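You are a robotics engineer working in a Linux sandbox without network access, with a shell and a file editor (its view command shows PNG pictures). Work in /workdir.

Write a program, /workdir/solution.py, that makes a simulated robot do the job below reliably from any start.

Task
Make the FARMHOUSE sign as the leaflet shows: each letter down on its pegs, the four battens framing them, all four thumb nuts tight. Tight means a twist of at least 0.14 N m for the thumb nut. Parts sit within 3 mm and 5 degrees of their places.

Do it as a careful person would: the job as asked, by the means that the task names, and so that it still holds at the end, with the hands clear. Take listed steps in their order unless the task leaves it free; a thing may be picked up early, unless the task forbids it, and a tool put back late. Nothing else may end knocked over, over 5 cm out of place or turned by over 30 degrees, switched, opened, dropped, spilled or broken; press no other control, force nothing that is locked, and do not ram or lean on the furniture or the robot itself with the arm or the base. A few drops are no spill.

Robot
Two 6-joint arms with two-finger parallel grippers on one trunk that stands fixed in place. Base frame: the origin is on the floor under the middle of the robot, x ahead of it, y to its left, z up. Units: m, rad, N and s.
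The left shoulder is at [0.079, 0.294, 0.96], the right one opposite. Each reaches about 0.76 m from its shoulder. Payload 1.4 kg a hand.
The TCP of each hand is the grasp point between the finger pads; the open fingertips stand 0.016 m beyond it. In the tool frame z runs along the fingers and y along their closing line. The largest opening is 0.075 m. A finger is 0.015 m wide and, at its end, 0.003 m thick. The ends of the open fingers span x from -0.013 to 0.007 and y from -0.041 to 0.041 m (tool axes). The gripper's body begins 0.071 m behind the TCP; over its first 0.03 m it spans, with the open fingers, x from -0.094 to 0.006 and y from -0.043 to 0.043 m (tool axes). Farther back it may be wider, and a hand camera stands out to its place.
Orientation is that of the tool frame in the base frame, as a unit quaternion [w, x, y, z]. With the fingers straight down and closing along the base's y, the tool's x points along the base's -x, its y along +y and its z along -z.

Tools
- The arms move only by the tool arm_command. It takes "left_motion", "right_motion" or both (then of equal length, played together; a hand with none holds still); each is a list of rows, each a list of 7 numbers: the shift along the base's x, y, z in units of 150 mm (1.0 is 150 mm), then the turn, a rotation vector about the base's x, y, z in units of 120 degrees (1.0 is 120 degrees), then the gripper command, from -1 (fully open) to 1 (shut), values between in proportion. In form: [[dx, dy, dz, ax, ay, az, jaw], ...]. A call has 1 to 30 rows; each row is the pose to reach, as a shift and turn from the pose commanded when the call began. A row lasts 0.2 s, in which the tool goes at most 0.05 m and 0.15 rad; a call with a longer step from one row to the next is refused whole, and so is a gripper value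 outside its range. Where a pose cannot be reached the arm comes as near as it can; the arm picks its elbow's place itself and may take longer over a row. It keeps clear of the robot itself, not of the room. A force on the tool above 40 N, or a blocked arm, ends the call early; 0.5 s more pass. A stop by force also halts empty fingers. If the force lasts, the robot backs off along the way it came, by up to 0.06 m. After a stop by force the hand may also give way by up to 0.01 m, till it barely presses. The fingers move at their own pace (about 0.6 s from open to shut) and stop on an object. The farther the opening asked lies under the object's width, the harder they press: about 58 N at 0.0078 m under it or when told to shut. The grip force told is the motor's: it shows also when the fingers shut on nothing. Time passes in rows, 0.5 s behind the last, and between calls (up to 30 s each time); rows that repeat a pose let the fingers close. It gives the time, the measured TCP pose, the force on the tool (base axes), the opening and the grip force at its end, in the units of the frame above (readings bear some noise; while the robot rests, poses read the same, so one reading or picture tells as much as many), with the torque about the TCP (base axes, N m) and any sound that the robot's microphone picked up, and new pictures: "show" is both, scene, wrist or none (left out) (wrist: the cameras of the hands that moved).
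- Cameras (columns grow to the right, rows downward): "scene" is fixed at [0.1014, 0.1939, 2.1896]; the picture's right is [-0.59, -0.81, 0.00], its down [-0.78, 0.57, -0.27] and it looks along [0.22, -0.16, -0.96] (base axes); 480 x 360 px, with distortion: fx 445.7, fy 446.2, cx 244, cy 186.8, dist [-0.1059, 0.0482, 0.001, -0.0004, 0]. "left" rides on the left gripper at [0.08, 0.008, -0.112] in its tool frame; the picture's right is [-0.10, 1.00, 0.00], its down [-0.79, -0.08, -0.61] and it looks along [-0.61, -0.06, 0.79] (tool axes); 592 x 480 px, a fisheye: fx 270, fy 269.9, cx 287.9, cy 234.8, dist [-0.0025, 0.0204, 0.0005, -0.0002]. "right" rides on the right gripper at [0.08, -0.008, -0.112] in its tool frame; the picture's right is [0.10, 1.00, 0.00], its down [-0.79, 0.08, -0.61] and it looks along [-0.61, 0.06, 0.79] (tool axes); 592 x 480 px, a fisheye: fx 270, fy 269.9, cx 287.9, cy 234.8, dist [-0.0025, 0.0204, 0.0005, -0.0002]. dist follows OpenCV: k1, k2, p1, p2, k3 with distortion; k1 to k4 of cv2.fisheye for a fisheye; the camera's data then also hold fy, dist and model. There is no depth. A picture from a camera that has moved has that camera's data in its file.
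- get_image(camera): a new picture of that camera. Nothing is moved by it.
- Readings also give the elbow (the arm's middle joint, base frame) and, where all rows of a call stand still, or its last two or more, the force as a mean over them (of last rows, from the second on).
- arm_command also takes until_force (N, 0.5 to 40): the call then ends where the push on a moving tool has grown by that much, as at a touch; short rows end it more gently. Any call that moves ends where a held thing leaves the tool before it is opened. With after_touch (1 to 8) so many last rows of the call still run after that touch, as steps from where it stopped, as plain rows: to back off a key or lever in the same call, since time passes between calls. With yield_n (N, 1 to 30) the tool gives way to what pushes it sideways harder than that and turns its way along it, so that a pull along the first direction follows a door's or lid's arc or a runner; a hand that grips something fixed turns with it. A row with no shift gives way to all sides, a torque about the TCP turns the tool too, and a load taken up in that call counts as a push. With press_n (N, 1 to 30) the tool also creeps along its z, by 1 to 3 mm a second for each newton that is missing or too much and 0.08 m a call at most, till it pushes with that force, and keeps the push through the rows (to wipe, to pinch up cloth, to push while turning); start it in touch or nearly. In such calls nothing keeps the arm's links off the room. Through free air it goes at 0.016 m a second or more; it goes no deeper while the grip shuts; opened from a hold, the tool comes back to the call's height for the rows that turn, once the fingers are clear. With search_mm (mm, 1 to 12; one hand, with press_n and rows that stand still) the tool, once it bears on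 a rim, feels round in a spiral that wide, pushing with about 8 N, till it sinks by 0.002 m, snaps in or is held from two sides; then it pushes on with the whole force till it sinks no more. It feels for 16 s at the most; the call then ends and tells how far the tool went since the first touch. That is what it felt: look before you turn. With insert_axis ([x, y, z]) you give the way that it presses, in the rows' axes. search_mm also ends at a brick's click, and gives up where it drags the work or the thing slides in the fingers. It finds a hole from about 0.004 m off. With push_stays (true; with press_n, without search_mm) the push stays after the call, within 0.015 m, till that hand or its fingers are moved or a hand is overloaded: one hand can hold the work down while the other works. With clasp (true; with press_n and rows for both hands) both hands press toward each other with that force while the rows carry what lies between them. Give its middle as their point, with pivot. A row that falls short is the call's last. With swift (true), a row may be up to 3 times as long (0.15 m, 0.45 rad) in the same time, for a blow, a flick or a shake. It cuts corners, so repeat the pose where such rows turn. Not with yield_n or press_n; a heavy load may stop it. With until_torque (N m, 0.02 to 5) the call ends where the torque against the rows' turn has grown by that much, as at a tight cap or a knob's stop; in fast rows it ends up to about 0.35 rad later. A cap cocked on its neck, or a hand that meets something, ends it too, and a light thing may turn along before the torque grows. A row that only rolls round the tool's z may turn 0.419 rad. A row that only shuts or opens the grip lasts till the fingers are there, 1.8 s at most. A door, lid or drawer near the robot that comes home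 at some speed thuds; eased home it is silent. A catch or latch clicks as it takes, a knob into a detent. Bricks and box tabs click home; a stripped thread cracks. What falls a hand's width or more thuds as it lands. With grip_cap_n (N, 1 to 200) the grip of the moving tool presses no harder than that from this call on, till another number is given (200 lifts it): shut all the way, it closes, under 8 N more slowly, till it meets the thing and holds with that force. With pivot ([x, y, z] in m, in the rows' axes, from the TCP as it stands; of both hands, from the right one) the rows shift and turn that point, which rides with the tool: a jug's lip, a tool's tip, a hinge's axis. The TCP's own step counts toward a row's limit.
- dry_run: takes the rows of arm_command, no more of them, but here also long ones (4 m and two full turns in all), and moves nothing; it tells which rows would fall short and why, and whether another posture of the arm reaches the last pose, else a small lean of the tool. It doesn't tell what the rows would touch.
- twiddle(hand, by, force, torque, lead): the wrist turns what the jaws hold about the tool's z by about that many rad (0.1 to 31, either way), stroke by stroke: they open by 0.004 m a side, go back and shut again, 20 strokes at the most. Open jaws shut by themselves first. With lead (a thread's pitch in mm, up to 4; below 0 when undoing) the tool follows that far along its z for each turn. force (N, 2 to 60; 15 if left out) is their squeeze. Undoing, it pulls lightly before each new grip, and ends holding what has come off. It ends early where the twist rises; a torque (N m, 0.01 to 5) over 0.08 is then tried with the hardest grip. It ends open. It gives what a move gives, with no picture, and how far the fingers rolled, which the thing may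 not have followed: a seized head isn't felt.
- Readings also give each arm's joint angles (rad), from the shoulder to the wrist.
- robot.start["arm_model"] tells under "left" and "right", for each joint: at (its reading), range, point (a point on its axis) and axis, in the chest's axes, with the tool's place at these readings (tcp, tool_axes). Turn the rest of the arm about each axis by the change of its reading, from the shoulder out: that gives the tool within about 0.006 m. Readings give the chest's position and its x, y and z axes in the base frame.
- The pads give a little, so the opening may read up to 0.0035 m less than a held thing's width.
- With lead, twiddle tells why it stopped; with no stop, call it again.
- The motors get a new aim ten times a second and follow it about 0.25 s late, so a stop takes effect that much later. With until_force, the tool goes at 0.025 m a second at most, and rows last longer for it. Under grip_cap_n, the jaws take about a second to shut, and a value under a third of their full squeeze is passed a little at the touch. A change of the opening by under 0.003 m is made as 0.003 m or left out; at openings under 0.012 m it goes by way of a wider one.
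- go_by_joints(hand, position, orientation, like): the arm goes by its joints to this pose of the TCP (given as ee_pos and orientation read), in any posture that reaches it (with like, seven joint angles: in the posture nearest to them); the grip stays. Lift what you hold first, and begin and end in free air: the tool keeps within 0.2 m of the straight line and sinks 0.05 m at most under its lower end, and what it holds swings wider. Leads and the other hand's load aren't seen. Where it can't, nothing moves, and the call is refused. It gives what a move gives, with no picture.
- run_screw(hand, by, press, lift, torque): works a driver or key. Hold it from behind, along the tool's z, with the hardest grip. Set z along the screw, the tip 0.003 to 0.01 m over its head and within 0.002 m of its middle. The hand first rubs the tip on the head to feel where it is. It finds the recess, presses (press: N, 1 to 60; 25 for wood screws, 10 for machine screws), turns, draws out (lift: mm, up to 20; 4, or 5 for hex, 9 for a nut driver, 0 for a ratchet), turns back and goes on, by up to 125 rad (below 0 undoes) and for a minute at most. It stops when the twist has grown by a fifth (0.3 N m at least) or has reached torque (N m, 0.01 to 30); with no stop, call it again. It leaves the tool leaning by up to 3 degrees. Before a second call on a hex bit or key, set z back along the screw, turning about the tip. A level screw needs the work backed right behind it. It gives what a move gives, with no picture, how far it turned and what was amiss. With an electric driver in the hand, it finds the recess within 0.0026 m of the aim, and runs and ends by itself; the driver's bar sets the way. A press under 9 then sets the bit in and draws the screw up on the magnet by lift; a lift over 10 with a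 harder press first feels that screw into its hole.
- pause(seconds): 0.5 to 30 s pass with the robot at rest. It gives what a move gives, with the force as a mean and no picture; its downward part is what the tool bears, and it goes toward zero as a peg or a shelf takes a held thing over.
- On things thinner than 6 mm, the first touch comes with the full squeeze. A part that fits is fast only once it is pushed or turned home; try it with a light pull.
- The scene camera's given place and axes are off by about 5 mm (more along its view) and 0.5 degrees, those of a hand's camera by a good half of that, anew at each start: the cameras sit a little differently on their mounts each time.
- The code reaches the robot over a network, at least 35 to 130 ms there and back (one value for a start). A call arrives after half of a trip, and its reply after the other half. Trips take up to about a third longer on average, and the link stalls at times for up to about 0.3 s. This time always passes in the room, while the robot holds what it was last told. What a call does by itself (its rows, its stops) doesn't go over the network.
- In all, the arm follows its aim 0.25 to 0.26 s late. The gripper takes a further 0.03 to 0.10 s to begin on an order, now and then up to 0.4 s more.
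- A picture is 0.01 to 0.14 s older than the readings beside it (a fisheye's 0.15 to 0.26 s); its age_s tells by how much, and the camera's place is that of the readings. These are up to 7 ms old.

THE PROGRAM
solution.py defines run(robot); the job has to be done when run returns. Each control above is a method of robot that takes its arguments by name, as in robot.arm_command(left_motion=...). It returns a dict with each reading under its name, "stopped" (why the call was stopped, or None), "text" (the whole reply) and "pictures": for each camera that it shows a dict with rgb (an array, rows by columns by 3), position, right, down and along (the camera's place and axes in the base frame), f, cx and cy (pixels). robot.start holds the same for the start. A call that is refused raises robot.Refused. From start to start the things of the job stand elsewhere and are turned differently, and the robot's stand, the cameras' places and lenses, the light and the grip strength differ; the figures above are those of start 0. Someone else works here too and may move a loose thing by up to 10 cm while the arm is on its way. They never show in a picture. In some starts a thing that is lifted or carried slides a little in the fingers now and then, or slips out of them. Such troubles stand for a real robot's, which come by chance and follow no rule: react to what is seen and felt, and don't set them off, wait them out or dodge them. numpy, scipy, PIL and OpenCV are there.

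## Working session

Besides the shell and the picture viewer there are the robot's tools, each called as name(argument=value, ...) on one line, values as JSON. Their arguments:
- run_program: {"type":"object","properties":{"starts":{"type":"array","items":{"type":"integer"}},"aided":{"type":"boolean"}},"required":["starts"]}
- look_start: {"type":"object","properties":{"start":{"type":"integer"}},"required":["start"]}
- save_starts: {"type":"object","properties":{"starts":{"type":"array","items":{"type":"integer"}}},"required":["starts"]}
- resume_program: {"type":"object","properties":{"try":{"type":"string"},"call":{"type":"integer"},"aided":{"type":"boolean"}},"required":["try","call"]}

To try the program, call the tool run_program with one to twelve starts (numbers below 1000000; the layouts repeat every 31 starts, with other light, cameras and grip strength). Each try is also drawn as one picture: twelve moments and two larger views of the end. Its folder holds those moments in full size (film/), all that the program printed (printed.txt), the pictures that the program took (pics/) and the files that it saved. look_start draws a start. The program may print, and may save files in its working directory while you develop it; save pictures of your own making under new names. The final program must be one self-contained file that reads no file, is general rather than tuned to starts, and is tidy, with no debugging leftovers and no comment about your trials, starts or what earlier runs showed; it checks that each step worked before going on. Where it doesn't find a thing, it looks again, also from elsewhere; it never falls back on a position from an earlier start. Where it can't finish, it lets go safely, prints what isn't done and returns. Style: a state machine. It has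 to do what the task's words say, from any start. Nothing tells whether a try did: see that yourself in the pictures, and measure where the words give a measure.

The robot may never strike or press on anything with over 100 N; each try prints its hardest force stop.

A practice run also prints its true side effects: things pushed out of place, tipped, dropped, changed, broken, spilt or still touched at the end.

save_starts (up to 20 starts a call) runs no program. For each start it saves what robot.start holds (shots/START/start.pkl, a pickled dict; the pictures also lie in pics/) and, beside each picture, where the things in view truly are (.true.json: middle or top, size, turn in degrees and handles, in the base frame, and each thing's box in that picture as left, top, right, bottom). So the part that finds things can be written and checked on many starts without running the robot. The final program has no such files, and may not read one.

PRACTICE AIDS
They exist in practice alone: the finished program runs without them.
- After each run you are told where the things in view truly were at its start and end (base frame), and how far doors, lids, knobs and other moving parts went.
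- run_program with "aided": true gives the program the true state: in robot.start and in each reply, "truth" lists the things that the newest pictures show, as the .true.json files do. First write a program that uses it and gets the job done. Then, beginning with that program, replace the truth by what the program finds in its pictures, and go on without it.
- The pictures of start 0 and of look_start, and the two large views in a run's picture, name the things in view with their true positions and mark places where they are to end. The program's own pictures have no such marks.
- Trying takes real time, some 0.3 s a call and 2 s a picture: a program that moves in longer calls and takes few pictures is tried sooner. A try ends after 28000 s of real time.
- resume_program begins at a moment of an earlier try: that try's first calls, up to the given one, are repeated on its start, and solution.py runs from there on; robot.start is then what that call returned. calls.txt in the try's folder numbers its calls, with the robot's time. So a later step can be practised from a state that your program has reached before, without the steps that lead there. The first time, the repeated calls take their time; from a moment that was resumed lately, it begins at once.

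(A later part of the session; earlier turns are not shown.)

```bash
cd /workdir; cat src/p6_plan.py | head -330
```

```text
# ---------------------------------------------------------------- the table and what lies on it

BOARD_SOLID = (BOARD, shift(z=MAT_Z / 2))
PINS = [(PIN, frame(at=foot)) for foot in PEGS] + [(STUD, frame(at=foot)) for foot in STUDS]
PLACES = {LETTERS[name]: [letter_place(name)] for name in WORD}
PLACES[SHORT] = [flat(side * STUD_X * MM, 0, SHORT.height / 2, np.pi / 2) for side in (-1, 1)]
PLACES[LONG] = [shift(0, side * STUD_Y * MM, LONG.height / 2) for side in (-1, 1)]
PLACES[NUT] = [frame(at=foot + UP * (LONG.height + NUT.height / 2)) for foot in STUDS]
LEAFLET_X, LEAFLET_Y, WALL_X = 0.29, 0.2, 0.6
STEPS = ("letter", "short batten", "long batten", "nut")


def gap_to(solids, points):
    """The least distance of points from (shape, pose) solids, up to 30 mm."""
    least = 30 * MM
    low, high = points.min(0), points.max(0)
    for shape, pose in solids:
        centre = pose[:3, 3]
        if norm(centre - np.clip(centre, low, high)) < shape.radius + shape.height + least:
            least = min(least, shape.gap((points - centre) @ pose[:3, :3]).min())
    return least


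def height_above_ground(points):
    return min(points[:, 2].min() - TABLE_Z, gap_to([BOARD_SOLID, (MAT, MAT_PLACE)], points))


def on_table(shape, pose):
    """Whether a part could lie there; the pictures on the leaflet are no parts."""
    x, y, z = pose[:3, 3]
    on_leaflet = abs(x) < LEAFLET_X - 0.05 and y > (LEAFLET_Y if shape.kind == "letter" else LEAFLET_Y + 0.08)
    highest = 50 * MM if abs(x) < 0.33 and abs(y) < 0.1 else 10 * MM
    return abs(x) < 0.62 and -0.21 < y < 0.42 and TABLE_Z - 8 * MM < z < highest and not on_leaflet


class Part:
    """A part of the kit: its pose in the board's frame, if known, and the place it has been put on.

    For a nut, laid_axis is its axis as it was last let go, and rounds counts how often it has been found tight.
    """

    def __init__(self, shape):
        self.shape = shape
        self.pose, self.merit, self.place = None, 0.0, None
        self.last_seen = None
        self.failures = 0
        self.inspected, self.laid_axis, self.rounds = False, np.zeros(3), 0

    def forget(self):
        if self.pose is not None:
            self.last_seen = self.pose[:3, 3]
        self.pose, self.merit, self.place = None, 0.0, None
        self.inspected, self.laid_axis, self.rounds = False, np.zeros(3), 0

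    def covers(self, shape, pose):
        """Whether another thing at that pose would be this one, seen again."""
        offset = pose[:3, 3] - self.pose[:3, 3]
        return ((norm(offset[:2]) < 20 * MM and (abs(offset[2]) < 11 * MM or shape is self.shape))
                or self.shape.gap(apply(inverse(self.pose), pose[:3, 3])) < 5 * MM
                or shape.gap(apply(inverse(pose), self.pose[:3, 3])) < 5 * MM)


class Lost(Trouble):
    """A part is not where it should be."""

    def __init__(self, part):
        super().__init__(f"the {part.shape.name} does not show where it should be")
        part.forget()


class Table:
    """What is known of the parts."""

    def __init__(self):
        self.parts = [Part(shape) for shape, places in PLACES.items() for _ in places]

    def solids(self, but=None):
        return [(part.shape, part.pose) for part in self.parts if part.pose is not None and part is not but]

    def landmarks(self):
        return [(part.shape, part.pose) for part in self.parts if part.place is not None and part.shape is not NUT]

    def missing(self):
        return [part for part in self.parts if part.pose is None]

    def open_parts(self):
        """The parts of the first step that is not done."""
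        for kind in STEPS:
            parts = [part for part in self.parts if part.shape.kind == kind and part.place is None]
            if parts:
                return parts
        return []

    def free_places(self, shape):
        return [place for place in PLACES[shape] if not any(part.place is place for part in self.parts)]

    def note(self, shape, fit):
        """Takes in a sighting, unless a better one contradicts it."""
        rivals = [part for part in self.parts if part.pose is not None and part.covers(shape, fit.pose)]
        if not on_table(shape, fit.pose) or any(part.place is not None or part.merit >= fit.merit for part in rivals):
            return
        loose = [part for part in self.parts if part.shape is shape and part.place is None]
        own = min(loose, key=lambda part: (part not in rivals, part.merit), default=None)
        if own is not None and own.merit < fit.merit:
            for part in rivals:
                part.forget()
            own.pose, own.merit, own.inspected = fit.pose, fit.merit, False

    def search(self, view, around, reach, floor=MAT_Z):
        """Looks in a picture for the kinds of parts that are missing or doubtful."""
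        wanted = {part.shape for part in self.parts if part.place is None
                  and (part.pose is None or (part.shape.kind == "letter" and part.merit < 0.6 * part.shape.size))}
        names = [name for name in WORD if LETTERS[name] in wanted]
        found = [(LETTERS[name], fit) for name, fit in find_letters(view, names, floor, around, reach)] if names else []
        if SHORT in wanted:
            found += [(SHORT, fit) for fit in find_battens(view, SHORT, floor, around, reach + 0.05, np.arange(0, 180, 4) * DEG)]
        if LONG in wanted:
            found += [(LONG, fit) for fit in find_battens(view, LONG, floor, around, 0.35, np.arange(-21, 21.1, 1.5) * DEG)]
        if NUT in wanted:
            found += [(NUT, fit) for fit in find_nuts(view, floor, around, reach + 0.05)]
        for shape, fit in sorted(found, key=lambda pair: -pair[1].merit):
            if fit.share > 0.75:
                fit.pose = resting(shape, fit.pose, view.eye)
                self.note(shape, fit)


# ---------------------------------------------------------------- planning holds and moves

PAD, KNOB = np.array([0, 0, 10 * MM]), np.array([-3 * MM, 0, 10 * MM])
HOVER = 35 * MM
GIVE = 4 * MM
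BATTEN_LEANS = np.array([0, 6, -6, 12, -12, 18, -18, 24, -24, 30, -30, 33, -33]) * DEG
FAR_NUT_LEANS = np.array([0, 25, -25, 35, -35, 45, -45, 55, -55]) * DEG
PITCHES = np.array([10, 0, 20, 30, 40, -12]) * DEG
SCREWING_PITCHES, NUT_YAW = np.array([10, 20]) * DEG, 125 * DEG
FETCHING_PITCHES = np.array([-33, -22, -6, 10, 24, 36, 47]) * DEG
FAR, FARTHEST_NUT, LONGEST_PULL, CLASP = 0.55, 0.73, 0.075, 0.045
RELEASE_TILTS = np.array([0, 14, 24, 54, 100, 106, 180]) * DEG
NUT_STOPS = [(x, y) for x in (-0.372, 0.372) for y in np.arange(-0.11, 0.12, 0.055)]
NUT_STOPS += [(x, y) for x in np.arange(-0.21, 0.22, 0.07) for y in (-0.12, 0.12)]


def hand_outline():
    """Points on one finger, with the jaws shut, and on the hand's body and camera."""
    finger = []
    for z in (16, 12, 8, 4, 0, -6, -12, -20, -28, -38, -47, -56):
        thickness = np.interp(z, FINGER_BACK[::-1, 2], FINGER_BACK[::-1, 1])
        far = np.interp(z, [-56, *FINGER_PAD[:0:-1, 2]], [-71, *FINGER_PAD[:0:-1, 0]]) - 1
        finger += [(x, y, z) for x in np.linspace(far, 6.5, int((6.5 - far) / (4 if z > -10 else 8)) + 2)
                   for y in (0, thickness)]
    body = [(x, y, -60) for x in np.linspace(-94, 10, 11) for y in np.linspace(-46, 46, 9)]
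    camera = [(x, y, z) for x in (68, 94) for y in (-21, 0, 21) for z in (-99, -123)]
    return np.array(finger) * MM, np.array(body + camera) * MM


FINGER_POINTS, BODY_POINTS = hand_outline()
WRIST_POINTS = np.array([(-44, 0, -166), (-44, 0, -240)]) * MM


def over_the_wall(tool):
    """How much too near the hand or the wrist comes to the wall at the table's right end."""
    return max(apply(tool, BODY_POINTS)[:, 0].max() + 15 * MM, apply(tool, WRIST_POINTS)[:, 0].max() + 90 * MM) - WALL_X


def hand_points(opening):
    finger = FINGER_POINTS + [0, opening / 2, 0]
    return np.vstack([finger, finger * [1, -1, 1], BODY_POINTS])


def hand_gap(part, solids, points):
    """The room around a hand's points. A nut may sit deeper or shallower than planned, so the body needs more."""
    gap = gap_to(solids, points)
    return min(gap, gap_to(solids, points[-len(BODY_POINTS):]) - 6 * MM) if part.shape is NUT else gap


def reach_cost(arm, tool):
    """How awkward a pose is for an arm; infinite where it is out of reach or too near the trunk."""
    joints = arm.joints_for(tool)
    room = arm.room(joints)
    body = apply(tool, BODY_POINTS)
    ahead, aside, _ = apply(arm.calibration.board, body).T
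    inward = aside * arm.outward
    near = ahead[inward > -0.25].min(initial=1)
    if (room < 0.01 or inward.max() > 0.24 or near < 0.14 or over_the_wall(tool) > 0
            or any(np.abs(joints - other).max() < 0.12 for other in arm.refused)):
        return np.inf
    x, y, z = tool[:3, 3]
    front = np.maximum(LEAFLET_Y, (z < 0.06) * (y + 0.01 - np.maximum(np.sign(x) * (x - body[:, 0]) - 0.03, 0)))
    leaflet = (body[:, 1] - front - 0.2 * body[:, 2])[np.abs(body[:, 0]) < LEAFLET_X + 0.06 * (z < 0.06)].max(initial=0)
    stretch, fold = max(-20 * DEG - joints[2], 0), max(joints[2] - 45 * DEG, 0)
    return 8 * max(0.2 - room, 0) + stretch + 4 * stretch ** 2 + 6 * fold + 60 * (max(0.175 - near, 0) + leaflet)


def pose_cost(arm, tool):
    """The reach cost of a pose together with the way up from it."""
    cost = reach_cost(arm, tool)
    return cost if np.isinf(cost) else max(cost, reach_cost(arm, shift(z=HOVER) @ tool))


class Hold:
    """A way to hold a part: the tool in the part's frame as it comes to grip, and once it has gripped.

    A pressed hold is taken with the fingertips on the ground. The spares are by how much the jaws may come wider.
    """

    def __init__(self, coming, tool, width, cost, spares, pressed):
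        self.coming, self.tool, self.width, self.cost, self.pressed = coming, tool, width, cost, pressed
        self.openings = [min(width + spare * MM, FULL_OPENING) for spare in spares]
        self.opening = self.openings[0]


def tips_down(R, middle, floor, opening):
    """The tool, turned by R, with its pads around a vertical line and its fingertips just over a floor."""
    tool = frame(R, middle - R @ PAD)
    return shift(z=floor + 2 * MM - apply(tool, hand_points(opening)[:-len(BODY_POINTS)])[:, 2].min()) @ tool


def holds_on(shape, grips, lean):
    """Holds on a flat part; a batten that is taken with a lean turns square to the pads as they close."""
    pressed = abs(lean) > 15 * DEG
    spares = (28, 16) if pressed else (16, 11, 7)
    rises = np.array((0,) if pressed else (0, 3, 7) if isinstance(shape, Batten) else (0, 3)) * MM
    for rank, (x, y, closing, width) in enumerate(grips):
        for flip in (0, 180):
            for pitch in PITCHES:
                R, low = pointing((closing - 90 + flip) * DEG, pitch), -shape.height / 2
                for rise in rises:
                    height = low + rise + (9.5 + 6.5 * abs(np.sin(pitch)) - 6 * (1 - np.cos(pitch))) * MM
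                    middle = np.array([x * MM, y * MM, height])
                    tool, leaning = frame(R, middle - R @ PAD), turn([lean, 0, 0]) @ R
                    coming = frame(leaning, middle + UP * 12 * MM * abs(np.sin(lean)) - leaning @ PAD)
                    if pressed:
                        coming = tips_down(leaning, middle - (0, 6 * MM * np.sin(lean), 0), low, (width + spares[0]) * MM)
                    cost = 0.2 * rank + 1.5 * abs(pitch - 8 * DEG) + rise / (3 * MM)
                    cost += 6 * abs(lean) + 30 * max(abs(lean) - 30 * DEG, 0)
                    yield Hold(coming, tool, width * MM, cost, spares, pressed)


def holds_on_nut(pose, pitches, lean=0.0):
    """Holds on a nut's knob; a lean lays the hand flatter, for reach. The gripped nut's y runs from pad to pad."""
    axis, centre = pose[:3, 2], pose[:3, 3]
    floor, heading = centre[2] + (NUT.rim @ pose[2, :3]).min(), np.arctan2(axis[1], axis[0])
    for yaw in heading + np.arange(0, 360, 15) * DEG:
        across = pointing(yaw)[:, 1]
        skew = axis @ across
        if abs(skew) < 0.6:
            square = unit(axis - skew * across)
            gripped = frame(np.c_[np.cross(across, square), across, square], centre)
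            for pitch in pitches:
                R = turn(lean * np.cross(across, UP)) @ pointing(yaw, pitch)
                middle = centre + axis * 1.5 * MM + pointing(yaw, pitch)[:, 2] * 3 * MM
                middle -= (skew * 1.5 * MM + np.tan(lean) * 6 * MM) * across
                coming, closed = (tips_down(R, middle, floor, NUT.WIDTH + spare) for spare in (16 * MM, 0))
                cost = abs(pitch - SCREWING_PITCHES[0]) + 6 * abs(skew) + 3 * abs(lean)
                cost += 8 * max(pitch - 45 * DEG, -25 * DEG - pitch, 0)
                tool = inverse(gripped) @ shift(z=-2 * MM) @ closed
                yield Hold(inverse(pose) @ coming, tool, NUT.WIDTH, cost, (16,), True)


class Plan:
    """Which arms take a part by which holds, and where to; place is None for a stop on the way."""

    def __init__(self, part, holds, goal, place, cost):
        self.part, self.holds, self.goal, self.place, self.cost = part, holds, goal, place, cost


class Planner:
    def __init__(self, table, arms):
        self.table, self.arms = table, arms
        self.tried = []

    def obstacles(self, part, pose):
        return self.table.solids(but=part) + PINS + ([BOARD_SOLID] if pose[2, 3] < 5 * MM else [])

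    def pick_cost(self, arm, part, pose, hold):
        """The cost of taking a part with a hold; sets the hold's opening to what leaves most room."""
        tool = pose @ hold.coming
        cost = pose_cost(arm, tool)
        if np.isinf(cost):
            return cost
        solids, best = self.obstacles(part, pose) + [(part.shape, pose)], -1
        for opening in hold.openings:
            points = apply(tool, hand_points(opening))
            gap = hand_gap(part, solids, points) if height_above_ground(points) > 1.5 * MM else -1
            if gap > best:
                best, hold.opening = gap, opening
            if best > 5 * MM:
                break
        tried = sum(side == arm.side and norm(six(inverse(other) @ tool) * [1, 1, 1, 0.1, 0.1, 0.1]) < 0.02
                    for side, other in self.tried)
        return cost + hold.cost + 2 * tried + max(6 - best / MM, 0) ** 2 / 6 if best > 1 * MM else np.inf

    def put_cost(self, arm, part, goal, hold):
        """The cost of putting a held part down."""
        tool = shift(z=GIVE * (part.shape is NUT and goal[2, 3] > LONG.height)) @ goal @ hold.tool
        if apply(tool, BODY_POINTS)[:, 2].min() < MAT_Z + 6 * MM:
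            return np.inf
        cost = pose_cost(arm, tool)
        return cost if np.isinf(cost) else cost + self.crowding(part, goal, tool, hold.width, GIVE * hold.pressed)

    def crowding(self, part, goal, tool, width, give):
        """How cramped a hand is that puts a part down; give is how far the fingertips may reach below the ground."""
        points = apply(tool, hand_points(width + 5 * MM))
        gap = hand_gap(part, self.obstacles(part, goal), points)
        if gap < 0.5 * MM or height_above_ground(points + UP * give) < 0.5 * MM:
            return np.inf
        return max(4 - gap / MM, 0) ** 2 / 6

    def picks(self, part, pose, pitches=SCREWING_PITCHES):
        """For each team of arms, the holds that each of them can get, cheapest first."""
        shape = part.shape
        for team in [self.arms] if shape is LONG else [[arm] for arm in self.arms]:
            far = pitches is FETCHING_PITCHES and part.failures > 3 and 0.65 < norm(team[0].offset(pose[:3, 3])) < 0.78
            for lean in BATTEN_LEANS if isinstance(shape, Batten) else FAR_NUT_LEANS if far else [0]:
                options = {}
                for arm in team:
                    holds = (holds_on_nut(pose, pitches[-2:] if far else pitches, lean) if shape is NUT
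                             else self.holds(arm, shape, pose, lean))
                    costs = [(self.pick_cost(arm, part, pose, hold), hold) for hold in holds]
                    options[arm] = sorted((pair for pair in costs if np.isfinite(pair[0])), key=lambda pair: pair[0])
                if all(options.values()):
                    yield options
                    if max(own[0][0] for own in options.values()) < 0.6:
                        break

    @staticmethod
    def holds(arm, shape, pose, lean):
        """The holds on a flat part; on a long batten, those at the arm's own end that look outward."""
        if shape is not LONG:
            return holds_on(shape, shape.grips, lean)
```

```bash
cd /workdir; sed -n 330,600p src/p6_plan.py; cat dev/harness.py; cat dev/bh1.py
```

```text
            return holds_on(shape, shape.grips, lean)
        grips = [grip for grip in shape.grips if grip[0] * pose[0, 0] * arm.outward > 0]
        return [hold for hold in holds_on(shape, grips, lean) if hold.tool[0, 0] * hold.tool[0, 3] > 0]

    def best(self, part, picks, goals):
        """The cheapest plan that takes a part to one of the (goal, place) pairs, or None."""
        best = None
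        for options in picks:
            for goal, place in goals:
                holds, total = {}, 0.0
                for arm, own in options.items():
                    least = np.inf
                    for cost, hold in own:
                        if cost < least:
                            cost += self.put_cost(arm, part, goal, hold)
                            if cost < least:
                                least, holds[arm] = cost, hold
                    total += least / len(options)
                if np.isfinite(total) and (best is None or total < best.cost):
                    best = Plan(part, holds, goal, place, total)
        return best

    def goals(self, part):
        """The (goal, place) pairs of a part; the far long batten goes on first, unless that keeps failing."""
        shape = part.shape
        places = self.table.free_places(shape)[-1 if shape is LONG and part.failures < 3 else 0:]
        turns = (NUT_YAW,) if shape is NUT else (0, np.pi) if shape.symmetric else (0,)
        return [(place @ flat(0, 0, 0, yaw), place) for place in places for yaw in turns]

    def direct(self, part, pose):
        if part.shape is NUT and tilt_of(pose) > 20 * DEG:
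            return None
        return self.best(part, list(self.picks(part, pose)), self.goals(part))

    def stops(self, part):
        """Free poses on the mat for a part, those nearest to where it belongs first."""
        shape = part.shape
        spots = [(x, -0.118) for x in np.arange(-0.36, 0.361, 0.02)]
        spots += [(side * 0.365, y) for side in (-1, 1) for y in np.arange(-0.1, 0.11, 0.025)]
        homes = np.array([place[:2, 3] for place in self.table.free_places(shape)] or [part.pose[:2, 3]])
        spots.sort(key=lambda spot: norm(homes - spot, axis=1).min() + 0.3 * norm(part.pose[:2, 3] - spot))
        solids = self.table.solids(but=part) + [BOARD_SOLID]
        rim = shape.rim * [1, 1, 0]
        for x, y in spots:
            poses = [flat(x, y, MAT_Z + shape.height / 2, yaw) for yaw in np.arange(0, 360, 30) * DEG]
            poses = [pose for pose in poses if gap_to(solids, apply(pose, rim)) > 13 * MM
                     and (np.abs(apply(inverse(MAT_PLACE) @ pose, rim)[:, :2]) < MAT.outline.max(0) + 4 * MM).all()]
            if poses:
                yield poses

    def by_way_of_a_stop(self, part):
        """A plan that first lays a part down where it can be taken better, or None."""
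        picks, best = list(self.picks(part, part.pose)), None
        if not picks:
            return None
        for count, poses in enumerate(self.stops(part)):
            for pose in poses:
                first = self.best(part, picks, [(pose, None)])
                second = first and (best is None or first.cost < best.cost) and self.direct(part, pose)
                if second and (best is None or first.cost + second.cost < best.cost):
                    first.cost += second.cost
                    best = first
            if best and count >= 1:
                break
        return best

    def onward_cost(self, part, spot, upright):
        """How well a nut could go on from a stop: to a stud if it stands upright, else by another turn."""
        pose = lying(NUT, np.eye(3), np.r_[spot, 0])
        if gap_to(self.table.solids(but=part), pose[None, :3, 3]) < 29 * MM:
            return np.inf
        if not upright:
            return 15 * min(abs(norm(arm.offset(pose[:3, 3])) - 0.38) for arm in self.arms) + 2 * (abs(spot[0]) < 0.3)
        onward = self.direct(part, pose)
        homes = [norm(place[:2, 3] - spot) for place in self.table.free_places(NUT)]
        return onward.cost if onward else 5 + 10 * min(homes, default=0)

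    def nut_stop(self, part):
        """A plan that lays a nut on a stop, as nearly upright as one move can turn it, or None."""
        picks = []
        for options in self.picks(part, part.pose, FETCHING_PITCHES):
            (arm, own), = options.items()
            by_angle = {round(np.arctan2(*hold.tool[[0, 2], 2]) / (5 * DEG)): (cost, hold) for cost, hold in own[::-1]}
            picks.append({arm: sorted(by_angle.values(), key=lambda pair: pair[0])})
        picks = sorted(picks, key=lambda options: min(own[0][0] for own in options.values()))[:2]
        best, onward = None, {}
        for tilt in RELEASE_TILTS[RELEASE_TILTS < tilt_of(part.pose) + 20 * DEG]:
            upright = tilt < 30 * DEG
            turns = [turn(UP * yaw) @ turn([0, way * tilt, 0]) for yaw in np.arange(0, 360, 30) * DEG for way in (1, -1)]
            for spot in NUT_STOPS:
                plan = self.best(part, picks, [(lying(NUT, R, np.r_[spot, 0]), None) for R in turns])
                if plan and (not best or plan.cost + 3 * tilt < best.cost):
                    if (spot, upright) not in onward:
                        onward[spot, upright] = self.onward_cost(part, spot, upright)
                    plan.cost += 3 * tilt + 4 * (not upright) + onward[spot, upright]
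                    best = plan if plan.cost < (best.cost if best else np.inf) else best
        return best

    def plan(self, part):
        direct = self.direct(part, part.pose)
        if direct and (direct.cost < 3 or part.shape is LONG):
            return direct
        other = self.nut_stop(part) if part.shape is NUT else self.by_way_of_a_stop(part)
        return other if other and (not direct or other.cost + 1.5 < direct.cost) else direct

    def fetch_cost(self, part, spot):
        """The cost of the best hold on a nut that would stand at a spot."""
        if min(norm(arm.offset(spot)) for arm in self.arms) > FARTHEST_NUT:
            return np.inf
        picks = self.picks(part, lying(NUT, np.eye(3), spot), FETCHING_PITCHES)
        return min((own[0][0] for options in picks for own in options.values()), default=np.inf)

    def pull_nut(self, part):
        """For a nut out of reach: by arm, a tool that is hooked over it, and a way nearer; else None."""
        top = part.pose[:3, 3] + UP * NUT.height / 2
        if top[1] < MAT_EDGE or np.isfinite(self.fetch_cost(part, top)):
            return None
        arm = min(self.arms, key=lambda arm: norm(arm.offset(top)))
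        away = unit(arm.offset(top))
        ways = [np.array([x, y, 0]) for x in np.arange(-0.12, 0.121, 0.03)
                for y in {max(back, MAT_EDGE + 20 * MM - top[1]) for back in (-0.03, -0.06, -0.09)}]

        def cost_of(way):
            ends = [min(self.fetch_cost(part, top + way + (aside, 4 * MM, 0)), 9) for aside in (-12 * MM, 12 * MM)]
            return np.mean(ends) + 20 * norm(way) + 20 * way @ away

        way = min((way for way in ways if norm(way) > 10 * MM), key=cost_of)
        if way @ away > -10 * MM and cost_of(way) >= 9:
            return None
        return self.hook(arm, part, way * min(LONGEST_PULL / norm(way), 1), 17 * MM, 42 * DEG)

    def pull_flat(self, part):
        """The same for a letter or a short batten; it comes only so near that the fingers still fit in front of it."""
        centre = part.pose[:3, 3]
        arm = min(self.arms, key=lambda arm: norm(arm.offset(centre)))
        solids = self.obstacles(part, part.pose) + [(MAT, MAT_PLACE)] * int(floor_at(centre) < MAT_Z)
        rim, way, step = apply(part.pose, part.shape.rim) + UP * MM, np.zeros(3), np.array([0, -4 * MM, 0])
        needed = min(gap_to(solids, rim) - 1 * MM, 19 * MM)
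        while norm(way) < LONGEST_PULL and gap_to(solids, rim + way + step) > needed:
            way += step
        if norm(way) < 10 * MM or norm(arm.offset(centre)) < FAR:
            return None
        beyond = rim[np.abs(rim[:, 0] - centre[0]) < 8 * MM, 1].max() - centre[1] + 10 * MM
        return self.hook(arm, part, way, beyond, 24 * DEG)

    def stroke_cost(self, arm, part, tools):
        """The reach cost of poses with shut fingers; infinite where they would touch something else than the part."""
        cost = max(pose_cost(arm, tool) for tool in tools)
        if np.isinf(cost):
            return cost
        points = np.vstack([apply(shift(z=-3 * MM) @ tool, hand_points(0)) for tool in tools])
        return cost if min(height_above_ground(points), gap_to(self.obstacles(part, part.pose), points)) > 2 * MM else np.inf

    def hook(self, arm, part, way, beyond, steepest):
        """The best pose with the fingertips so far beyond the middle of a part's top, for a pull along a way."""
        top = part.pose[:3, 3] + UP * part.shape.height / 2
        away, best, least = arm.offset(top), None, np.inf
        for yaw in np.arctan2(away[1], away[0]) + np.arange(-45, 46, 15) * DEG:
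            for pitch in np.arange(steepest, 67 * DEG, 3 * DEG):
                for roll in np.array([-90, -75, 75, 90]) * DEG:
                    R = pointing(yaw, pitch) @ turn(UP * roll)
                    ahead = unit(R[:, 2] * [1, 1, 0])
                    tool = frame(R, top + ahead * beyond - R[:, 2] * 16 * MM)
                    cost = 6 * pitch + abs(np.cos(roll)) + 3 * norm(ahead + unit(way))
                    if cost < least:
                        cost += self.stroke_cost(arm, part, [tool, shift(*way) @ tool])
                        if cost < least:
                            best, least = ({arm: tool}, way), cost
        return best

    def pull_long(self, part):
        """The same for a long batten, which is lifted onto the mat between two shut hands that press on its ends."""
        pose, best, least = part.pose, None, np.inf
        along = pose[:3, 0] * np.sign(pose[0, 0])
        for x in (0, pose[0, 3] / 2, pose[0, 3]):
            for y in np.arange(0.115, min(pose[1, 3] - 0.025, 0.16), 0.01):
                goal = flat(x, y, MAT_Z + LONG.height / 2, yaw_of(pose))
                way, tools = (goal - pose)[:3, 3], {}
                for arm in self.arms:
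                    for pitch in np.arange(51, 20, -6) * DEG:
                        R = pointing(np.arctan2(along[0], -along[1]), pitch) @ turn(UP * arm.outward * np.pi / 2)
                        tool = frame(R, pose[:3, 3] + along * arm.outward * 0.315 + UP * LONG.height / 2)
                        if (self.stroke_cost(arm, part, [tool, shift(*way) @ tool]) < 2
                                and reach_cost(arm, shift(-arm.outward * CLASP) @ tool) < 2):
                            tools[arm] = tool
                free = len(tools) == 2 and gap_to(self.obstacles(part, goal), apply(goal, LONG.rim)) > 12 * MM
                onward = free and self.direct(part, goal)
                if onward and onward.cost + 10 * norm(way) < least:
                    best, least = (tools, way), onward.cost + 10 * norm(way)
        return best

    @staticmethod
    def clasp(arm, way):
        """True joint angles that press a hand inward, up, along a way, down and outward again."""
        inward, up = np.array([-arm.outward * CLASP, 0, 0]), UP * 32 * MM
        steps = (0 * UP, inward, inward + up, inward + up + way * [1, 1, 0], inward + way - 4 * MM * UP, way)
        corners = [shift(*step) @ arm.tool for step in steps]
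        return [joints for A, B in zip(corners, corners[1:]) for joints in arm.line(A, B, 0.006)]

    @staticmethod
    def swing(arm, place, grasp, height, until=None):
        """True joint angles that turn a hand about a stud, from as far clockwise as it gets to the other end."""
        def tool(yaw):
            turned = place @ flat(0, 0, 0, yaw) @ grasp
            return shift(z=height - turned[2, 3]) @ turned

        def reached(yaw):
            return arm.room(arm.joints_for(tool(yaw))) > 0.17 and np.isfinite(reach_cost(arm, tool(yaw)))

        ends = [NUT_YAW, NUT_YAW]
        for end, step in ((0, -4 * DEG), (1, 4 * DEG)):
            while reached(ends[end] + step):
                ends[end] += step
        low, high = ends[0], ends[1] if until is None else until
        return [arm.joints_for(tool(yaw)) for yaw in np.linspace(low, high, int((high - low) / 0.38) + 2)]

    def stroke(self, arm, part):
        """The swing of a hand that turns a nut on its stud; the farther that is, the more the fingers are pitched."""
        pitch = np.interp(norm(arm.offset(part.place[:3, 3])), (0.45, 0.53), (10 * DEG, 26 * DEG))
        knob = KNOB + ((0, -2.5, 2)[part.failures % 3] * MM, 0, 0)
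        return self.swing(arm, part.place, frame(pointing(0, pitch)) @ frame(at=-knob), LONG.height + 20 * MM)

    def side_view(self, part, sights):
        """An arm and a pose from which a nut shows from the side, unlike the earlier sights; or None."""
        pose, best, least = lying(NUT, np.eye(3), part.pose[:3, 3]), None, np.inf
        for hold in holds_on_nut(pose, FETCHING_PITCHES):
            tool = shift(z=HOVER) @ pose @ hold.coming
            sight = unit(apply(tool, nominal_mount("left")[:3, 3]) - pose[:3, 3])
            apart = min([norm(sight - other) for other in sights] + [1.0])
            cost = 6 * (1 - apart) + (2 if sights else 6) * abs(np.arccos(sight[2]) - 62 * DEG)
            if cost < least and gap_to(self.table.solids() + PINS, apply(tool, hand_points(hold.opening))) > 8 * MM:
                for arm in self.arms:
                    if cost + reach_cost(arm, tool) < least:
                        best, least = (arm, tool), cost + reach_cost(arm, tool)
        return best

    @staticmethod
    def viewpoint(arm, spot, distance, yaw=None):
        """A pose from which the arm's camera sees a spot well, or None."""
        sight = np.array([-np.sin(20 * DEG), 0, np.cos(20 * DEG)])
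        best, least = None, np.inf
        for own in np.arange(0, 360, 30) * DEG:
            for pitch in np.array([-25, -10, 5, 20, 35]) * DEG:
                R = pointing(own, pitch)
                for stretch in (1, 1.25, 1.55):
                    tool = frame(R, spot - R @ (stretch * distance * sight + nominal_mount(arm.side)[:3, 3]))
                    cost = abs(pitch + 10 * DEG) + 2 * (stretch - 1)
                    cost += 0.3 * abs(arm.joints_for(tool)[5]) if yaw is None else abs(wrap(own - yaw))
                    if cost < least and apply(tool, hand_points(FULL_OPENING))[:, 2].min() > 55 * MM:
                        cost += reach_cost(arm, tool)
                        if cost < least:
                            best, least = tool, cost
        return best
"""dev wrapper: logs, checkpoints, resume"""
import sys,os,io,traceback,copyreg
import dv
from dv import *
from rec import Rec
class Pk(pickle.Pickler):
    def persistent_id(s,o):
        if isinstance(o,Rec): return 'robot'
        if isinstance(o,Shape): return 'shape:'+o.name
        if isinstance(o,np.ndarray) and o.shape==(4,4):
            for sh,ps in PLACES.items():
                for i,p in enumerate(ps):
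                    if p is o: return 'place:%s:%d'%(sh.name,i)
SH={s.name:s for s in list(PLACES)+[BOARD,MAT,PIN,STUD]}
def dumps(o): f=io.BytesIO();Pk(f).dump(o);return f.getvalue()
def loads(b,robot=None):
    class Un(pickle.Unpickler):
        def persistent_load(s,i):
            if i=='robot': return robot
            a=i.split(':');return SH[a[1]] if a[0]=='shape' else PLACES[SH[a[1]]][int(a[2])]
    return Un(io.BytesIO(b)).load()
LOG=[];ST=['',None]
def note(*a):
    open('trace.txt','a').write(' '.join(str(x) for x in a)+'\n')
def mm(v,d=1): return '('+','.join('%.*f'%(d,x*1000) for x in np.ravel(v))+')'
def install(R):
    see0=Cell.see;meas0=Cell.measure;fb0=dv.fit_board;last={}
    def fb(*a,**k): last['f']=fb0(*a,**k);return last['f']
    dv.fit_board=fb
    def see(s,arm,*a,**k):
        before=arm.tool;v=see0(s,arm,*a,**k);f=last['f'];v.n=R.n
        LOG.append(dict(n=R.n,state=ST[0],side=arm.side,tool=v.tool,model=before,mount=arm.mount,gains=arm.gains,opening=arm.opening,q=arm.q,cmd=arm.command,board=s.calibration.board,tied=v.tied,fits=[],solids=[(a.name,b) for a,b in s.table.solids()]))
        note('  see',R.n,arm.side[0],'%.2f/%d'%(f.share,f.count),mm(f.pose[:3,3]-before[:3,3]),'o%.1f'%(arm.opening*1e3));return v
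    def meas(s,view,part,pose,*a,**k):
        f=meas0(s,view,part,pose,*a,**k);LOG[-1]['fits'].append((part.shape.name,pose,f and f.pose));j=ST[1]
        if j.plan and part is j.plan.part:
            if f is None: note('    fit',part.shape.name,'none')
            else:
                ref=j.plan.goal if ST[0] in('align','check','insert','lay_down','engage') else pose
                h=at_height(part.shape.holes,-part.shape.height/2);h=h[norm(apply(ref,h)-view.tool[:3,3],axis=1)<.25]
                note('    fit',part.shape.name,'%.2f/%d'%(f.share,f.count),*[mm(x) for x in apply(f.pose,h)-apply(ref,h)],'tilt%.1f'%(tilt_of(f.pose)/DEG))
        return f
    fo0=Body.follow
    def fo(s,paths,*a,**k):
        try: fo0(s,paths,*a,**k)
        finally:
            if ST[0] in('insert','lay_down','engage','start_thread','drag','seat','tighten','interlock','grip'): note('    move',R.n,*[mm(arm.tool[:3,3]-arm.tool_at(p[-1])[:3,3])+' F'+str(R.last[arm.side+'_force']) for arm,p in paths.items()])
    Body.follow=fo
    se0=Body.send
    def se(s,commands,*a,**k):
        try: se0(s,commands,*a,**k)
        finally:
            if ST[0]=='rub':
                j=ST[1];over=j.at_tips();ax=j.plan.goal[:3,:3]
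                note('    rub',R.n,*['%s%s%s F%s'%(arm.side[0],'*' if arm in j.pinned else '',mm((arm.tool-over[arm])[:3,3]@ax),R.last[arm.side+'_force']) for arm in over])
    Body.send=se
    Cell.see=see;Cell.measure=meas
    import nh4;nh4.logways()
def find_checkpoint(robot,at):
    C=pickle.load(open('/workdir/runs/%s/ck.pkl'%at[0],'rb'));return at[1],C[at[1]][2],C[at[1]][3]
def main(robot,stop=None,first=None,hook=None,at=None):
    R=Rec(robot);R.last=robot.start;install(R);CK={}
    if robot.start['t']>0:
        n,name,b=find_checkpoint(robot,at);job=loads(b,R);R.last=r0=R.pause(seconds=.5);R.n=n+1;state=getattr(job,first or name);print('resumed',n,name)
    else: job=Job(R);state=job.wake
    ST[1]=job;t0=time.time();dv.print=lambda *a:note('PRINT',*a)
    def wrapstate(name):
        f=getattr(Job,name)
        def g(s):
            ST[0]=name;r=R.last;CK[R.n]=(r['t'],list(r['left_joint angles'])+list(r['right_joint angles']),name,dumps(s))
            pl=s.plan;extra=''
            if name=='approach': extra='%s %s cost%.1f at%s yaw%.0f tilt%.0f '%(pl.part.shape.name,'stop' if pl.place is None else '',pl.cost,mm(pl.part.pose[:3,3],0),yaw_of(pl.part.pose)/DEG,tilt_of(pl.part.pose)/DEG)+' '.join('%s w%.0f o%.0f p%.0f l%.0f'%(a.side,h.width*1e3,h.opening*1e3,np.arcsin((pl.part.pose@h.coming)[2,0])/-DEG,np.arcsin((pl.part.pose@h.coming)[2,1])/DEG) for a,h in pl.holds.items())+(' to%s tilt%.0f'%(mm(pl.goal[:3,3],0),tilt_of(pl.goal)/DEG) if pl.place is None else '')
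            note(name,R.n,'t%.0f'%r['t'],'rt%.0f'%(time.time()-t0),extra)
            if name=='choose': flush()
            if stop and stop(s,name): return None
            try: return f(s)
            except Exception as e: note('!!',type(e).__name__,e,R.n);raise
        g.__name__=name;setattr(Job,name,g)
    def flush():
        pickle.dump(CK,open('ck.pkl','wb'));pickle.dump((LOG,R.calls),open('log.pkl','wb'))
    for name in dv.STATES if hasattr(dv,'STATES') else [k for k,f in vars(Job).items() if callable(f) and f.__code__.co_argcount==1 and not k.startswith('_') and k not in('at_tips','all_pinned') and 'return self.' in (__import__('inspect').getsource(f)) or k=='finish']: wrapstate(name)
    try:
        if hook: hook(job,R)
        else: job.run(getattr(job,state.__name__))
    finally:
        r=R.last;CK[R.n]=(r['t'],list(r['left_joint angles'])+list(r['right_joint angles']),'choose',dumps(job));flush()
        note('end',R.n,'board',job.cell.calibration.state[:4])
from dv import *
import dv
def hook(job,R):
    dv.STEPS=('short batten','long batten');dv.AWKWARD=4
    def tighten(s): return None
    Job.tighten=tighten
    job.run(job.wake)
```

```bash
cd /workdir; cat src/p3_view.py; grep -n "class Batten" -A75 src/p2_shapes.py; cat dev/show.py
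```

```text
# ---------------------------------------------------------------- pictures

def sample(image, pixels):
    grid = pixels.astype(np.float32).reshape(len(pixels), -1, 2)
    values = cv2.remap(image, grid[..., 0], grid[..., 1], cv2.INTER_CUBIC)
    return values.reshape(pixels.shape[:-1] + image.shape[2:])


class Fit:
    """A pose found in a picture, with the share of its edges that agree and their number."""

    def __init__(self, pose, share=0.0, count=0, information=None, closeness=0.0):
        self.pose, self.share, self.count, self.information = pose, share, count, information
        self.closeness = closeness

    @property
    def merit(self):
        """Edges that agree, less twice those that do not."""
        return self.count * (3 - 2 / max(self.share, 0.01))


class View:
    """A picture of a hand camera, with the pose of the tool that carries the camera."""

    def __init__(self, picture, tool, mount, opening, gains):
        self.lens = picture
        self.tool, self.mount, self.opening = tool, mount, opening
        self.rgb = cv2.GaussianBlur(np.asarray(picture["rgb"], np.float32), (0, 0), 0.6) * np.float32(gains)
        self.level = cv2.GaussianBlur(self.rgb.mean(2), (0, 0), 1.5) + 15

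    @property
    def camera(self):
        return self.tool @ self.mount

    @property
    def eye(self):
        return self.camera[:3, 3]

    def project(self, points):
        """Pixels of points in the camera's frame."""
        k = self.lens["dist"]
        off = np.hypot(points[..., 0], points[..., 1]) + 1e-12
        angle = np.arctan2(off, points[..., 2])
        a2 = angle * angle
        scale = angle * (1 + a2 * (k[0] + a2 * (k[1] + a2 * (k[2] + a2 * k[3])))) / off
        return np.stack([points[..., 0] * scale * self.lens["f"] + self.lens["cx"],
                         points[..., 1] * scale * self.lens["fy"] + self.lens["cy"]], -1)

    def pixels(self, points):
        return self.project(apply(inverse(self.camera), points))

    def inside(self, pixels, margin=4):
        rows, columns = self.rgb.shape[:2]
        u, v = pixels[..., 0], pixels[..., 1]
        return ((u > margin) & (u < columns - margin) & (v > margin) & (v < rows - margin)
                & (np.hypot(u - self.lens["cx"], v - self.lens["cy"]) < 1.11 * self.lens["f"] - margin))

    def past_fingers(self, points, margin=0.01):
        """Which points, in the tool's frame, the hand does not hide."""
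        eye = self.mount[:3, 3]

        def bearing(p):
            d = p - eye
            return np.arctan2(-d[..., 0], d[..., 2]), d[..., 1] / (np.hypot(d[..., 0], d[..., 2]) + 1e-9)

        ahead, across = bearing(points)
        free = ahead < 50 * DEG
        for sign in (1, -1):
            lines = [bearing((line * MM + [0, self.opening / 2, 0]) * [1, sign, 1])
                     for line in (FINGER_BACK, FINGER_PAD, FINGER_BACK * [1, 0, 1])]
            spans = np.array([np.interp(ahead, *line) for line in lines])
            beyond = np.maximum(sign * points[..., 1], sign * eye[1]) > self.opening / 2 - 2 * MM
            free &= ~(beyond & (ahead > lines[0][0][0] - margin) & (across > spans.min(0) - margin)
                      & (across < spans.max(0) + margin))
        return free

    def shows(self, points, solids=()):
        """Which points lie in the picture, hidden neither by the hand nor by (shape, pose) solids."""
        seen = self.inside(self.pixels(points)) & self.past_fingers(apply(inverse(self.tool), points))
        for shape, pose in solids:
            which = np.flatnonzero(seen)
            start, eye = apply(inverse(pose), points[which]), apply(inverse(pose), self.eye)
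            way = unit(eye - start)
            reach = shape.radius + shape.height
            near = norm(np.cross(start, way), axis=1) < reach
            which, start, way = which[near], start[near], way[near]
            rise = np.where(np.abs(way[:, 2]) < 0.2, 0.2, way[:, 2])
            heights = np.linspace(-0.5, 0.5, 9) * shape.height
            along = np.maximum((heights - start[:, 2:]) / rise[:, None], 0)
            seen[which] = shape.gap(start[:, None] + along[..., None] * way[:, None]).min(1) > 1.5 * MM
        return seen

    def visible_edges(self, edges, pose, solids=()):
        """The edges of a thing at a pose that are in sight; edges is a function of the eye's place."""
        own = edges(apply(inverse(pose), self.eye))
        return own[self.shows(apply(pose, own[:, :3]), solids)]

    def search(self, edges, X, reach):
        """Looks across each edge, at X in the camera's frame, for the step in its channel."""
        points = apply(X, edges[:, :3])
        at = self.project(points)
        along = unit(self.project(points + 1e-4 * edges[:, 3:6] @ X[:3, :3].T) - at)
        across = np.c_[-along[:, 1], along[:, 0]]
        steps = np.arange(-reach - 1.5, reach + 1.6, 0.5)
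        lines = at[:, None] + steps[None, :, None] * across[:, None]
        colours = sum(sample(self.rgb, lines + offset * along[:, None]) for offset in (-1, 0, 1)) / 3
        change, steps = colours[:, 4:] - colours[:, :-4], steps[2:-2]
        channels = edges[:, 6].astype(int)
        slope = np.einsum("nsc,nc->ns", change, CHANNELS[channels])
        slope[channels == ANY] = norm(change[channels == ANY] @ ANY_CHANGE.T, axis=2)
        peak = (slope[:, 1:-1] >= slope[:, :-2]) & (slope[:, 1:-1] >= slope[:, 2:])
        merit = np.where(peak, slope[:, 1:-1], 0) * np.exp(-0.5 * (steps[1:-1] / reach) ** 2)
        best, row = merit.argmax(1) + 1, np.arange(len(edges))
        a, b, c = slope[row, best - 1], slope[row, best], slope[row, best + 1]
        offset = steps[best] + np.clip(0.25 * (a - c) / np.minimum(a - 2 * b + c, -1e-6), -0.5, 0.5)
        found = at + offset[:, None] * across
        contrast = b / np.maximum(sample(self.level, found[:, None])[:, 0], 15)
        weight = np.clip(contrast / 0.12, 0, 1) * (contrast > 0.04) * peak[row, best - 1] * self.inside(found)
        return found, across, weight

    def align(self, edges, X, prior, reaches, start=None):
        """Moves edges from X in the camera's frame onto the picture; prior weighs the move."""
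        pose = X if start is None else start
        if len(edges) < 8:
            return Fit(pose, information=np.zeros((6, 6)))
        points = edges[:, :3]
        families = edges[:, 6:7] == np.unique(edges[:, 6])
        swell = np.zeros(families.shape[1])
        stiffness = np.diag(np.r_[np.zeros(6), np.full(len(swell), 4.0)])
        stiffness[:6, :6] = prior
        for reach in reaches:
            found, across, weight = self.search(edges, pose, reach)
            for step in range(3):
                seen = apply(pose, points)
                at = self.project(seen)
                slopes = np.stack([((self.project(seen + 1e-5 * axis) - at) * across).sum(1) / 1e-5
                                   for axis in pose[:3, :3].T], 1)
                J = np.c_[slopes, np.cross(points, slopes), families]
                error = ((found - at) * across).sum(1) - families @ swell
                spread = max(0.4, 0.35 * reach * 0.65 ** step)
                w = weight / (1 + (error / spread) ** 2) ** 1.5 / max(0.7, spread) ** 2
                H = J.T @ (J * w[:, None])
                d = np.linalg.solve(H + stiffness, J.T @ (w * error) - stiffness @ np.r_[six(inverse(X) @ pose), swell])
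                pose, swell = pose @ small(d), swell + d[6:]
        agree = (np.abs(error) < 0.9) & (weight > 0)
        information = H[:6, :6] - H[:6, 6:] @ np.linalg.solve((H + stiffness)[6:, 6:], H[6:, :6])
        return Fit(pose, agree.mean(), int(agree.sum()), information, np.mean(weight / (1 + (error / 0.5) ** 2)))

    def fit(self, edges, pose, spread, reaches, solids=(), start=None):
        """Fits edges near a pose; spread is its doubt, in its own axes."""
        to_camera = inverse(self.camera)
        prior = np.diag(1 / np.square(spread))
        fit = Fit(pose if start is None else start)
        for part in (reaches[:-2], reaches[-2:]):
            if len(part):
                shown = self.visible_edges(edges, fit.pose, solids)
                fit = self.align(shown, to_camera @ pose, prior, part, to_camera @ fit.pose)
                fit.pose = self.camera @ fit.pose
        return fit

    def from_above(self, xs, ys, z):
        """The picture laid onto a level grid, and where that grid is in sight."""
        x, y = np.meshgrid(xs, ys)
        points = np.stack([x, y, np.full_like(x, z)], -1)
        pixels = self.pixels(points)
        seen = self.inside(pixels) & self.past_fingers(apply(inverse(self.tool), points), 0.02)
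        return sample(self.rgb, pixels), seen


193:class Batten(Shape):
194-    """A batten with a half lap and a hole at each end; the lap is its lower or its upper half."""
195-
196-    def __init__(self, name, length, lap_below, grips):
197-        end, half, top = length / 2, BATTEN_WIDTH / 2, BATTEN_HEIGHT / 2
198-        holes = [(-end + half, 0), (end - half, 0)]
199-        super().__init__(name, name, [box(length, BATTEN_WIDTH)], BATTEN_HEIGHT, holes, grips, symmetric=True)
200-        self.lap_top = 0.0 if lap_below else top
201-        up, step = (1 if lap_below else -1), end - BATTEN_WIDTH
202-        self.blocks = np.array([[(-step, -half, -top), (step, half, top)],
203-                                [(-end, -half, self.lap_top - top), (end, half, self.lap_top)]]) * MM
204-        profile = np.array([(-end, 0, -top), (end, 0, -top), (end, 0, 0), (step, 0, 0), (step, 0, top),
205-                            (-step, 0, top), (-step, 0, 0), (-end, 0, 0)])[::up] * [1, 1, up]
206-        across = np.array([0, 1.0, 0])
207-        normals = np.cross(across, unit(np.roll(profile, -1, 0) - profile))
208-        rows = []
209-        for a, b, normal, before in zip(profile, np.roll(profile, -1, 0), normals, np.roll(normals, 1, 0)):
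210-            for start, stop, left, right in ((a - half * across, b - half * across, -across, normal),
211-                                             (b + half * across, a + half * across, across, normal),
212-                                             (a + half * across, a - half * across, before, normal)):
213-                line = edges_along([start, stop], ORANGE, 2.0 if norm(stop - start) < 30 else 3.0, 1.5, closed=False)
214-                rows.append(np.c_[line, np.tile(np.r_[left, right], (len(line), 1))])
215-        self.corners = np.vstack(rows)
216-        self.bores = np.vstack([hole_edges(x, y, self.lap_top, DIM) for x, y in holes])
217-
218-    def crossed(self, points, ways):
219-        """Which rays from points on the surface pass through the batten."""
220-        low, high = self.blocks[:, None, 0] + 0.3 * MM, self.blocks[:, None, 1] - 0.3 * MM
221-        a, b = (low - points) / (ways + 1e-12), (high - points) / (ways + 1e-12)
222-        return (np.maximum(np.minimum(a, b).max(2), 0) < np.maximum(a, b).min(2)).any(0)
223-
224-    def edges(self, eye):
225-        """Outer edges where one face shows, and creases where a side shows below a top."""
226-        edges, left, right = self.corners[:, :7].copy(), self.corners[:, 7:10], self.corners[:, 10:]
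227-        sight = unit(eye - edges[:, :3])
228-        on_left, on_right = (left * sight).sum(1), (right * sight).sum(1)
229-        outer = (on_left * on_right < 0) & ~self.crossed(edges[:, :3], -sight)
230-        crease = (np.minimum(on_left, on_right) > 0.15) & (np.maximum(left[:, 2], right[:, 2]) > 0.5)
231-        edges[np.where(crease, right[:, 2] > 0.5, on_right > 0), 3:6] *= -1
232-        edges[crease, 6] = DIM
233-        edges = np.vstack([edges[outer | crease], self.bores])
234-        return edges[~self.crossed(edges[:, :3], unit(eye - edges[:, :3]))]
235-
236-    def close_edges(self, eye):
237-        edges = super().close_edges(eye)
238-        return edges[np.abs(edges[:, 0] - eye[0]) < 0.25]
239-
240-
241-SHORT = Batten("short batten", BOARD_WIDTH, True, [(0, 0, 90, BATTEN_WIDTH)])
242-LONG = Batten("long batten", BOARD_LENGTH, False, [(x, 0, 90, BATTEN_WIDTH) for x in (245, -245, 225, -225, 262, -262)])
243-
244-
245-class Nut(Shape):
246-    """A thumb nut: two round bodies, the knob and the collar. It can lie at each of the TILTS."""
247-
248-    # Radius and height as they show: against a bright ground, black looks smaller than it is.
249-    PROFILE = [(3, -8.4), (6.9, -8.4), (6.9, -3.7), (10.5, -3.7), (10.5, 5), (8.3, 8), (4, 8.5)]
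250-    TILTS = np.array([0, 54, 90, 122, 180]) * DEG
251-    WIDTH = 21 * MM
252-    # Between the fingers its outline shows it this much nearer than it is.
253-    NEARER = 2.2 * MM
254-
255-    def __init__(self):
256-        super().__init__("thumb nut", "nut", [arc(0, 0, 11, 0, 360, 16)[:-1]], 18.0, [(0, 0)], [])
257-        self.rings = [at_height(arc(0, 0, radius, 0, 360, 24)[:-1], z) for radius, z in self.PROFILE]
258-        self.bodies = [np.vstack(self.rings[3:]), np.vstack(self.rings[1:3])]
259-        self.rim = np.vstack(self.bodies)[::2] * 1.06 * MM
260-        self.bore = edges_along(self.rings[0][::-2], LIGHT, 1.0, 0.0)
261-
262-    def edges(self, eye):
263-        """The outline against what lies behind, and the bore if that shows."""
264-        ahead = unit(eye)
265-        right = unit(np.cross([0.36, 0.48, 0.8] if abs(ahead[2]) < 0.3 else [1, 0, 0], ahead))
266-        plane = np.array([right, np.cross(ahead, right)])
267-
268-        def on_plane(points):
from dv import *
from harness import SH,mm
def load(run):
    d=sorted(glob.glob('/workdir/runs/'+run+'*'))[0];L,C=pickle.load(open(d+'/log.pkl','rb'));return d,{e['n']:e for e in L},{c[0]:c for c in C}
def view(run,n,cache={}):
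    if run not in cache:
        d,L,C=load(run);fs=sorted(f for f in glob.glob(d+'/pics/*.png') if not os.path.basename(f).startswith('000'));fs.sort(key=lambda f:int(os.path.basename(f).split('_')[0]))
        ns=[k for k,c in sorted(C.items()) if c[1]=='get_image'];cache[run]=(d,L,dict(zip(ns,fs[-len(ns):])))
    d,L,F=cache[run];e=L[n];c=loadpic(F[n]);v=View(c,e['tool'],e['mount'],e['opening'],np.ones(3) if e['gains'] is None else e['gains']);return v,e
import os
def overlay(run,n,s=3,size=(480,400),at=(0,0,0.0),dots=True,g=0.7):
    v,e=view(run,n);it=[]
    for name,p0,p in e['fits'][-1:] if dots==1 else e['fits'] if dots else []:
        sh=SH[name];P=p if p is not None else p0
        ed=v.visible_edges(sh.close_edges,P);it.append((apply(P,ed[:,:3]),(0,255,0) if p is not None else (255,0,0)))
    im=draw(v,it,s,(apply(v.tool,np.array(at)),size) if size else None,g);cv2.putText(im,str(n),(5,20),0,.7,(255,255,0),2);return im
if __name__=='__main__':
    ims=[];s=3;size=(480,400);dots=1;run=None;at=(0,0,0.);cols=4;g=.7
    for a in sys.argv[1:]:
        if '=' in a: exec(a)
        elif '_' in a: run=a
        else: ims.append(overlay(run,int(a),s,size,at,dots,g))
    save('o',tile(ims,min(cols,len(ims))))
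```

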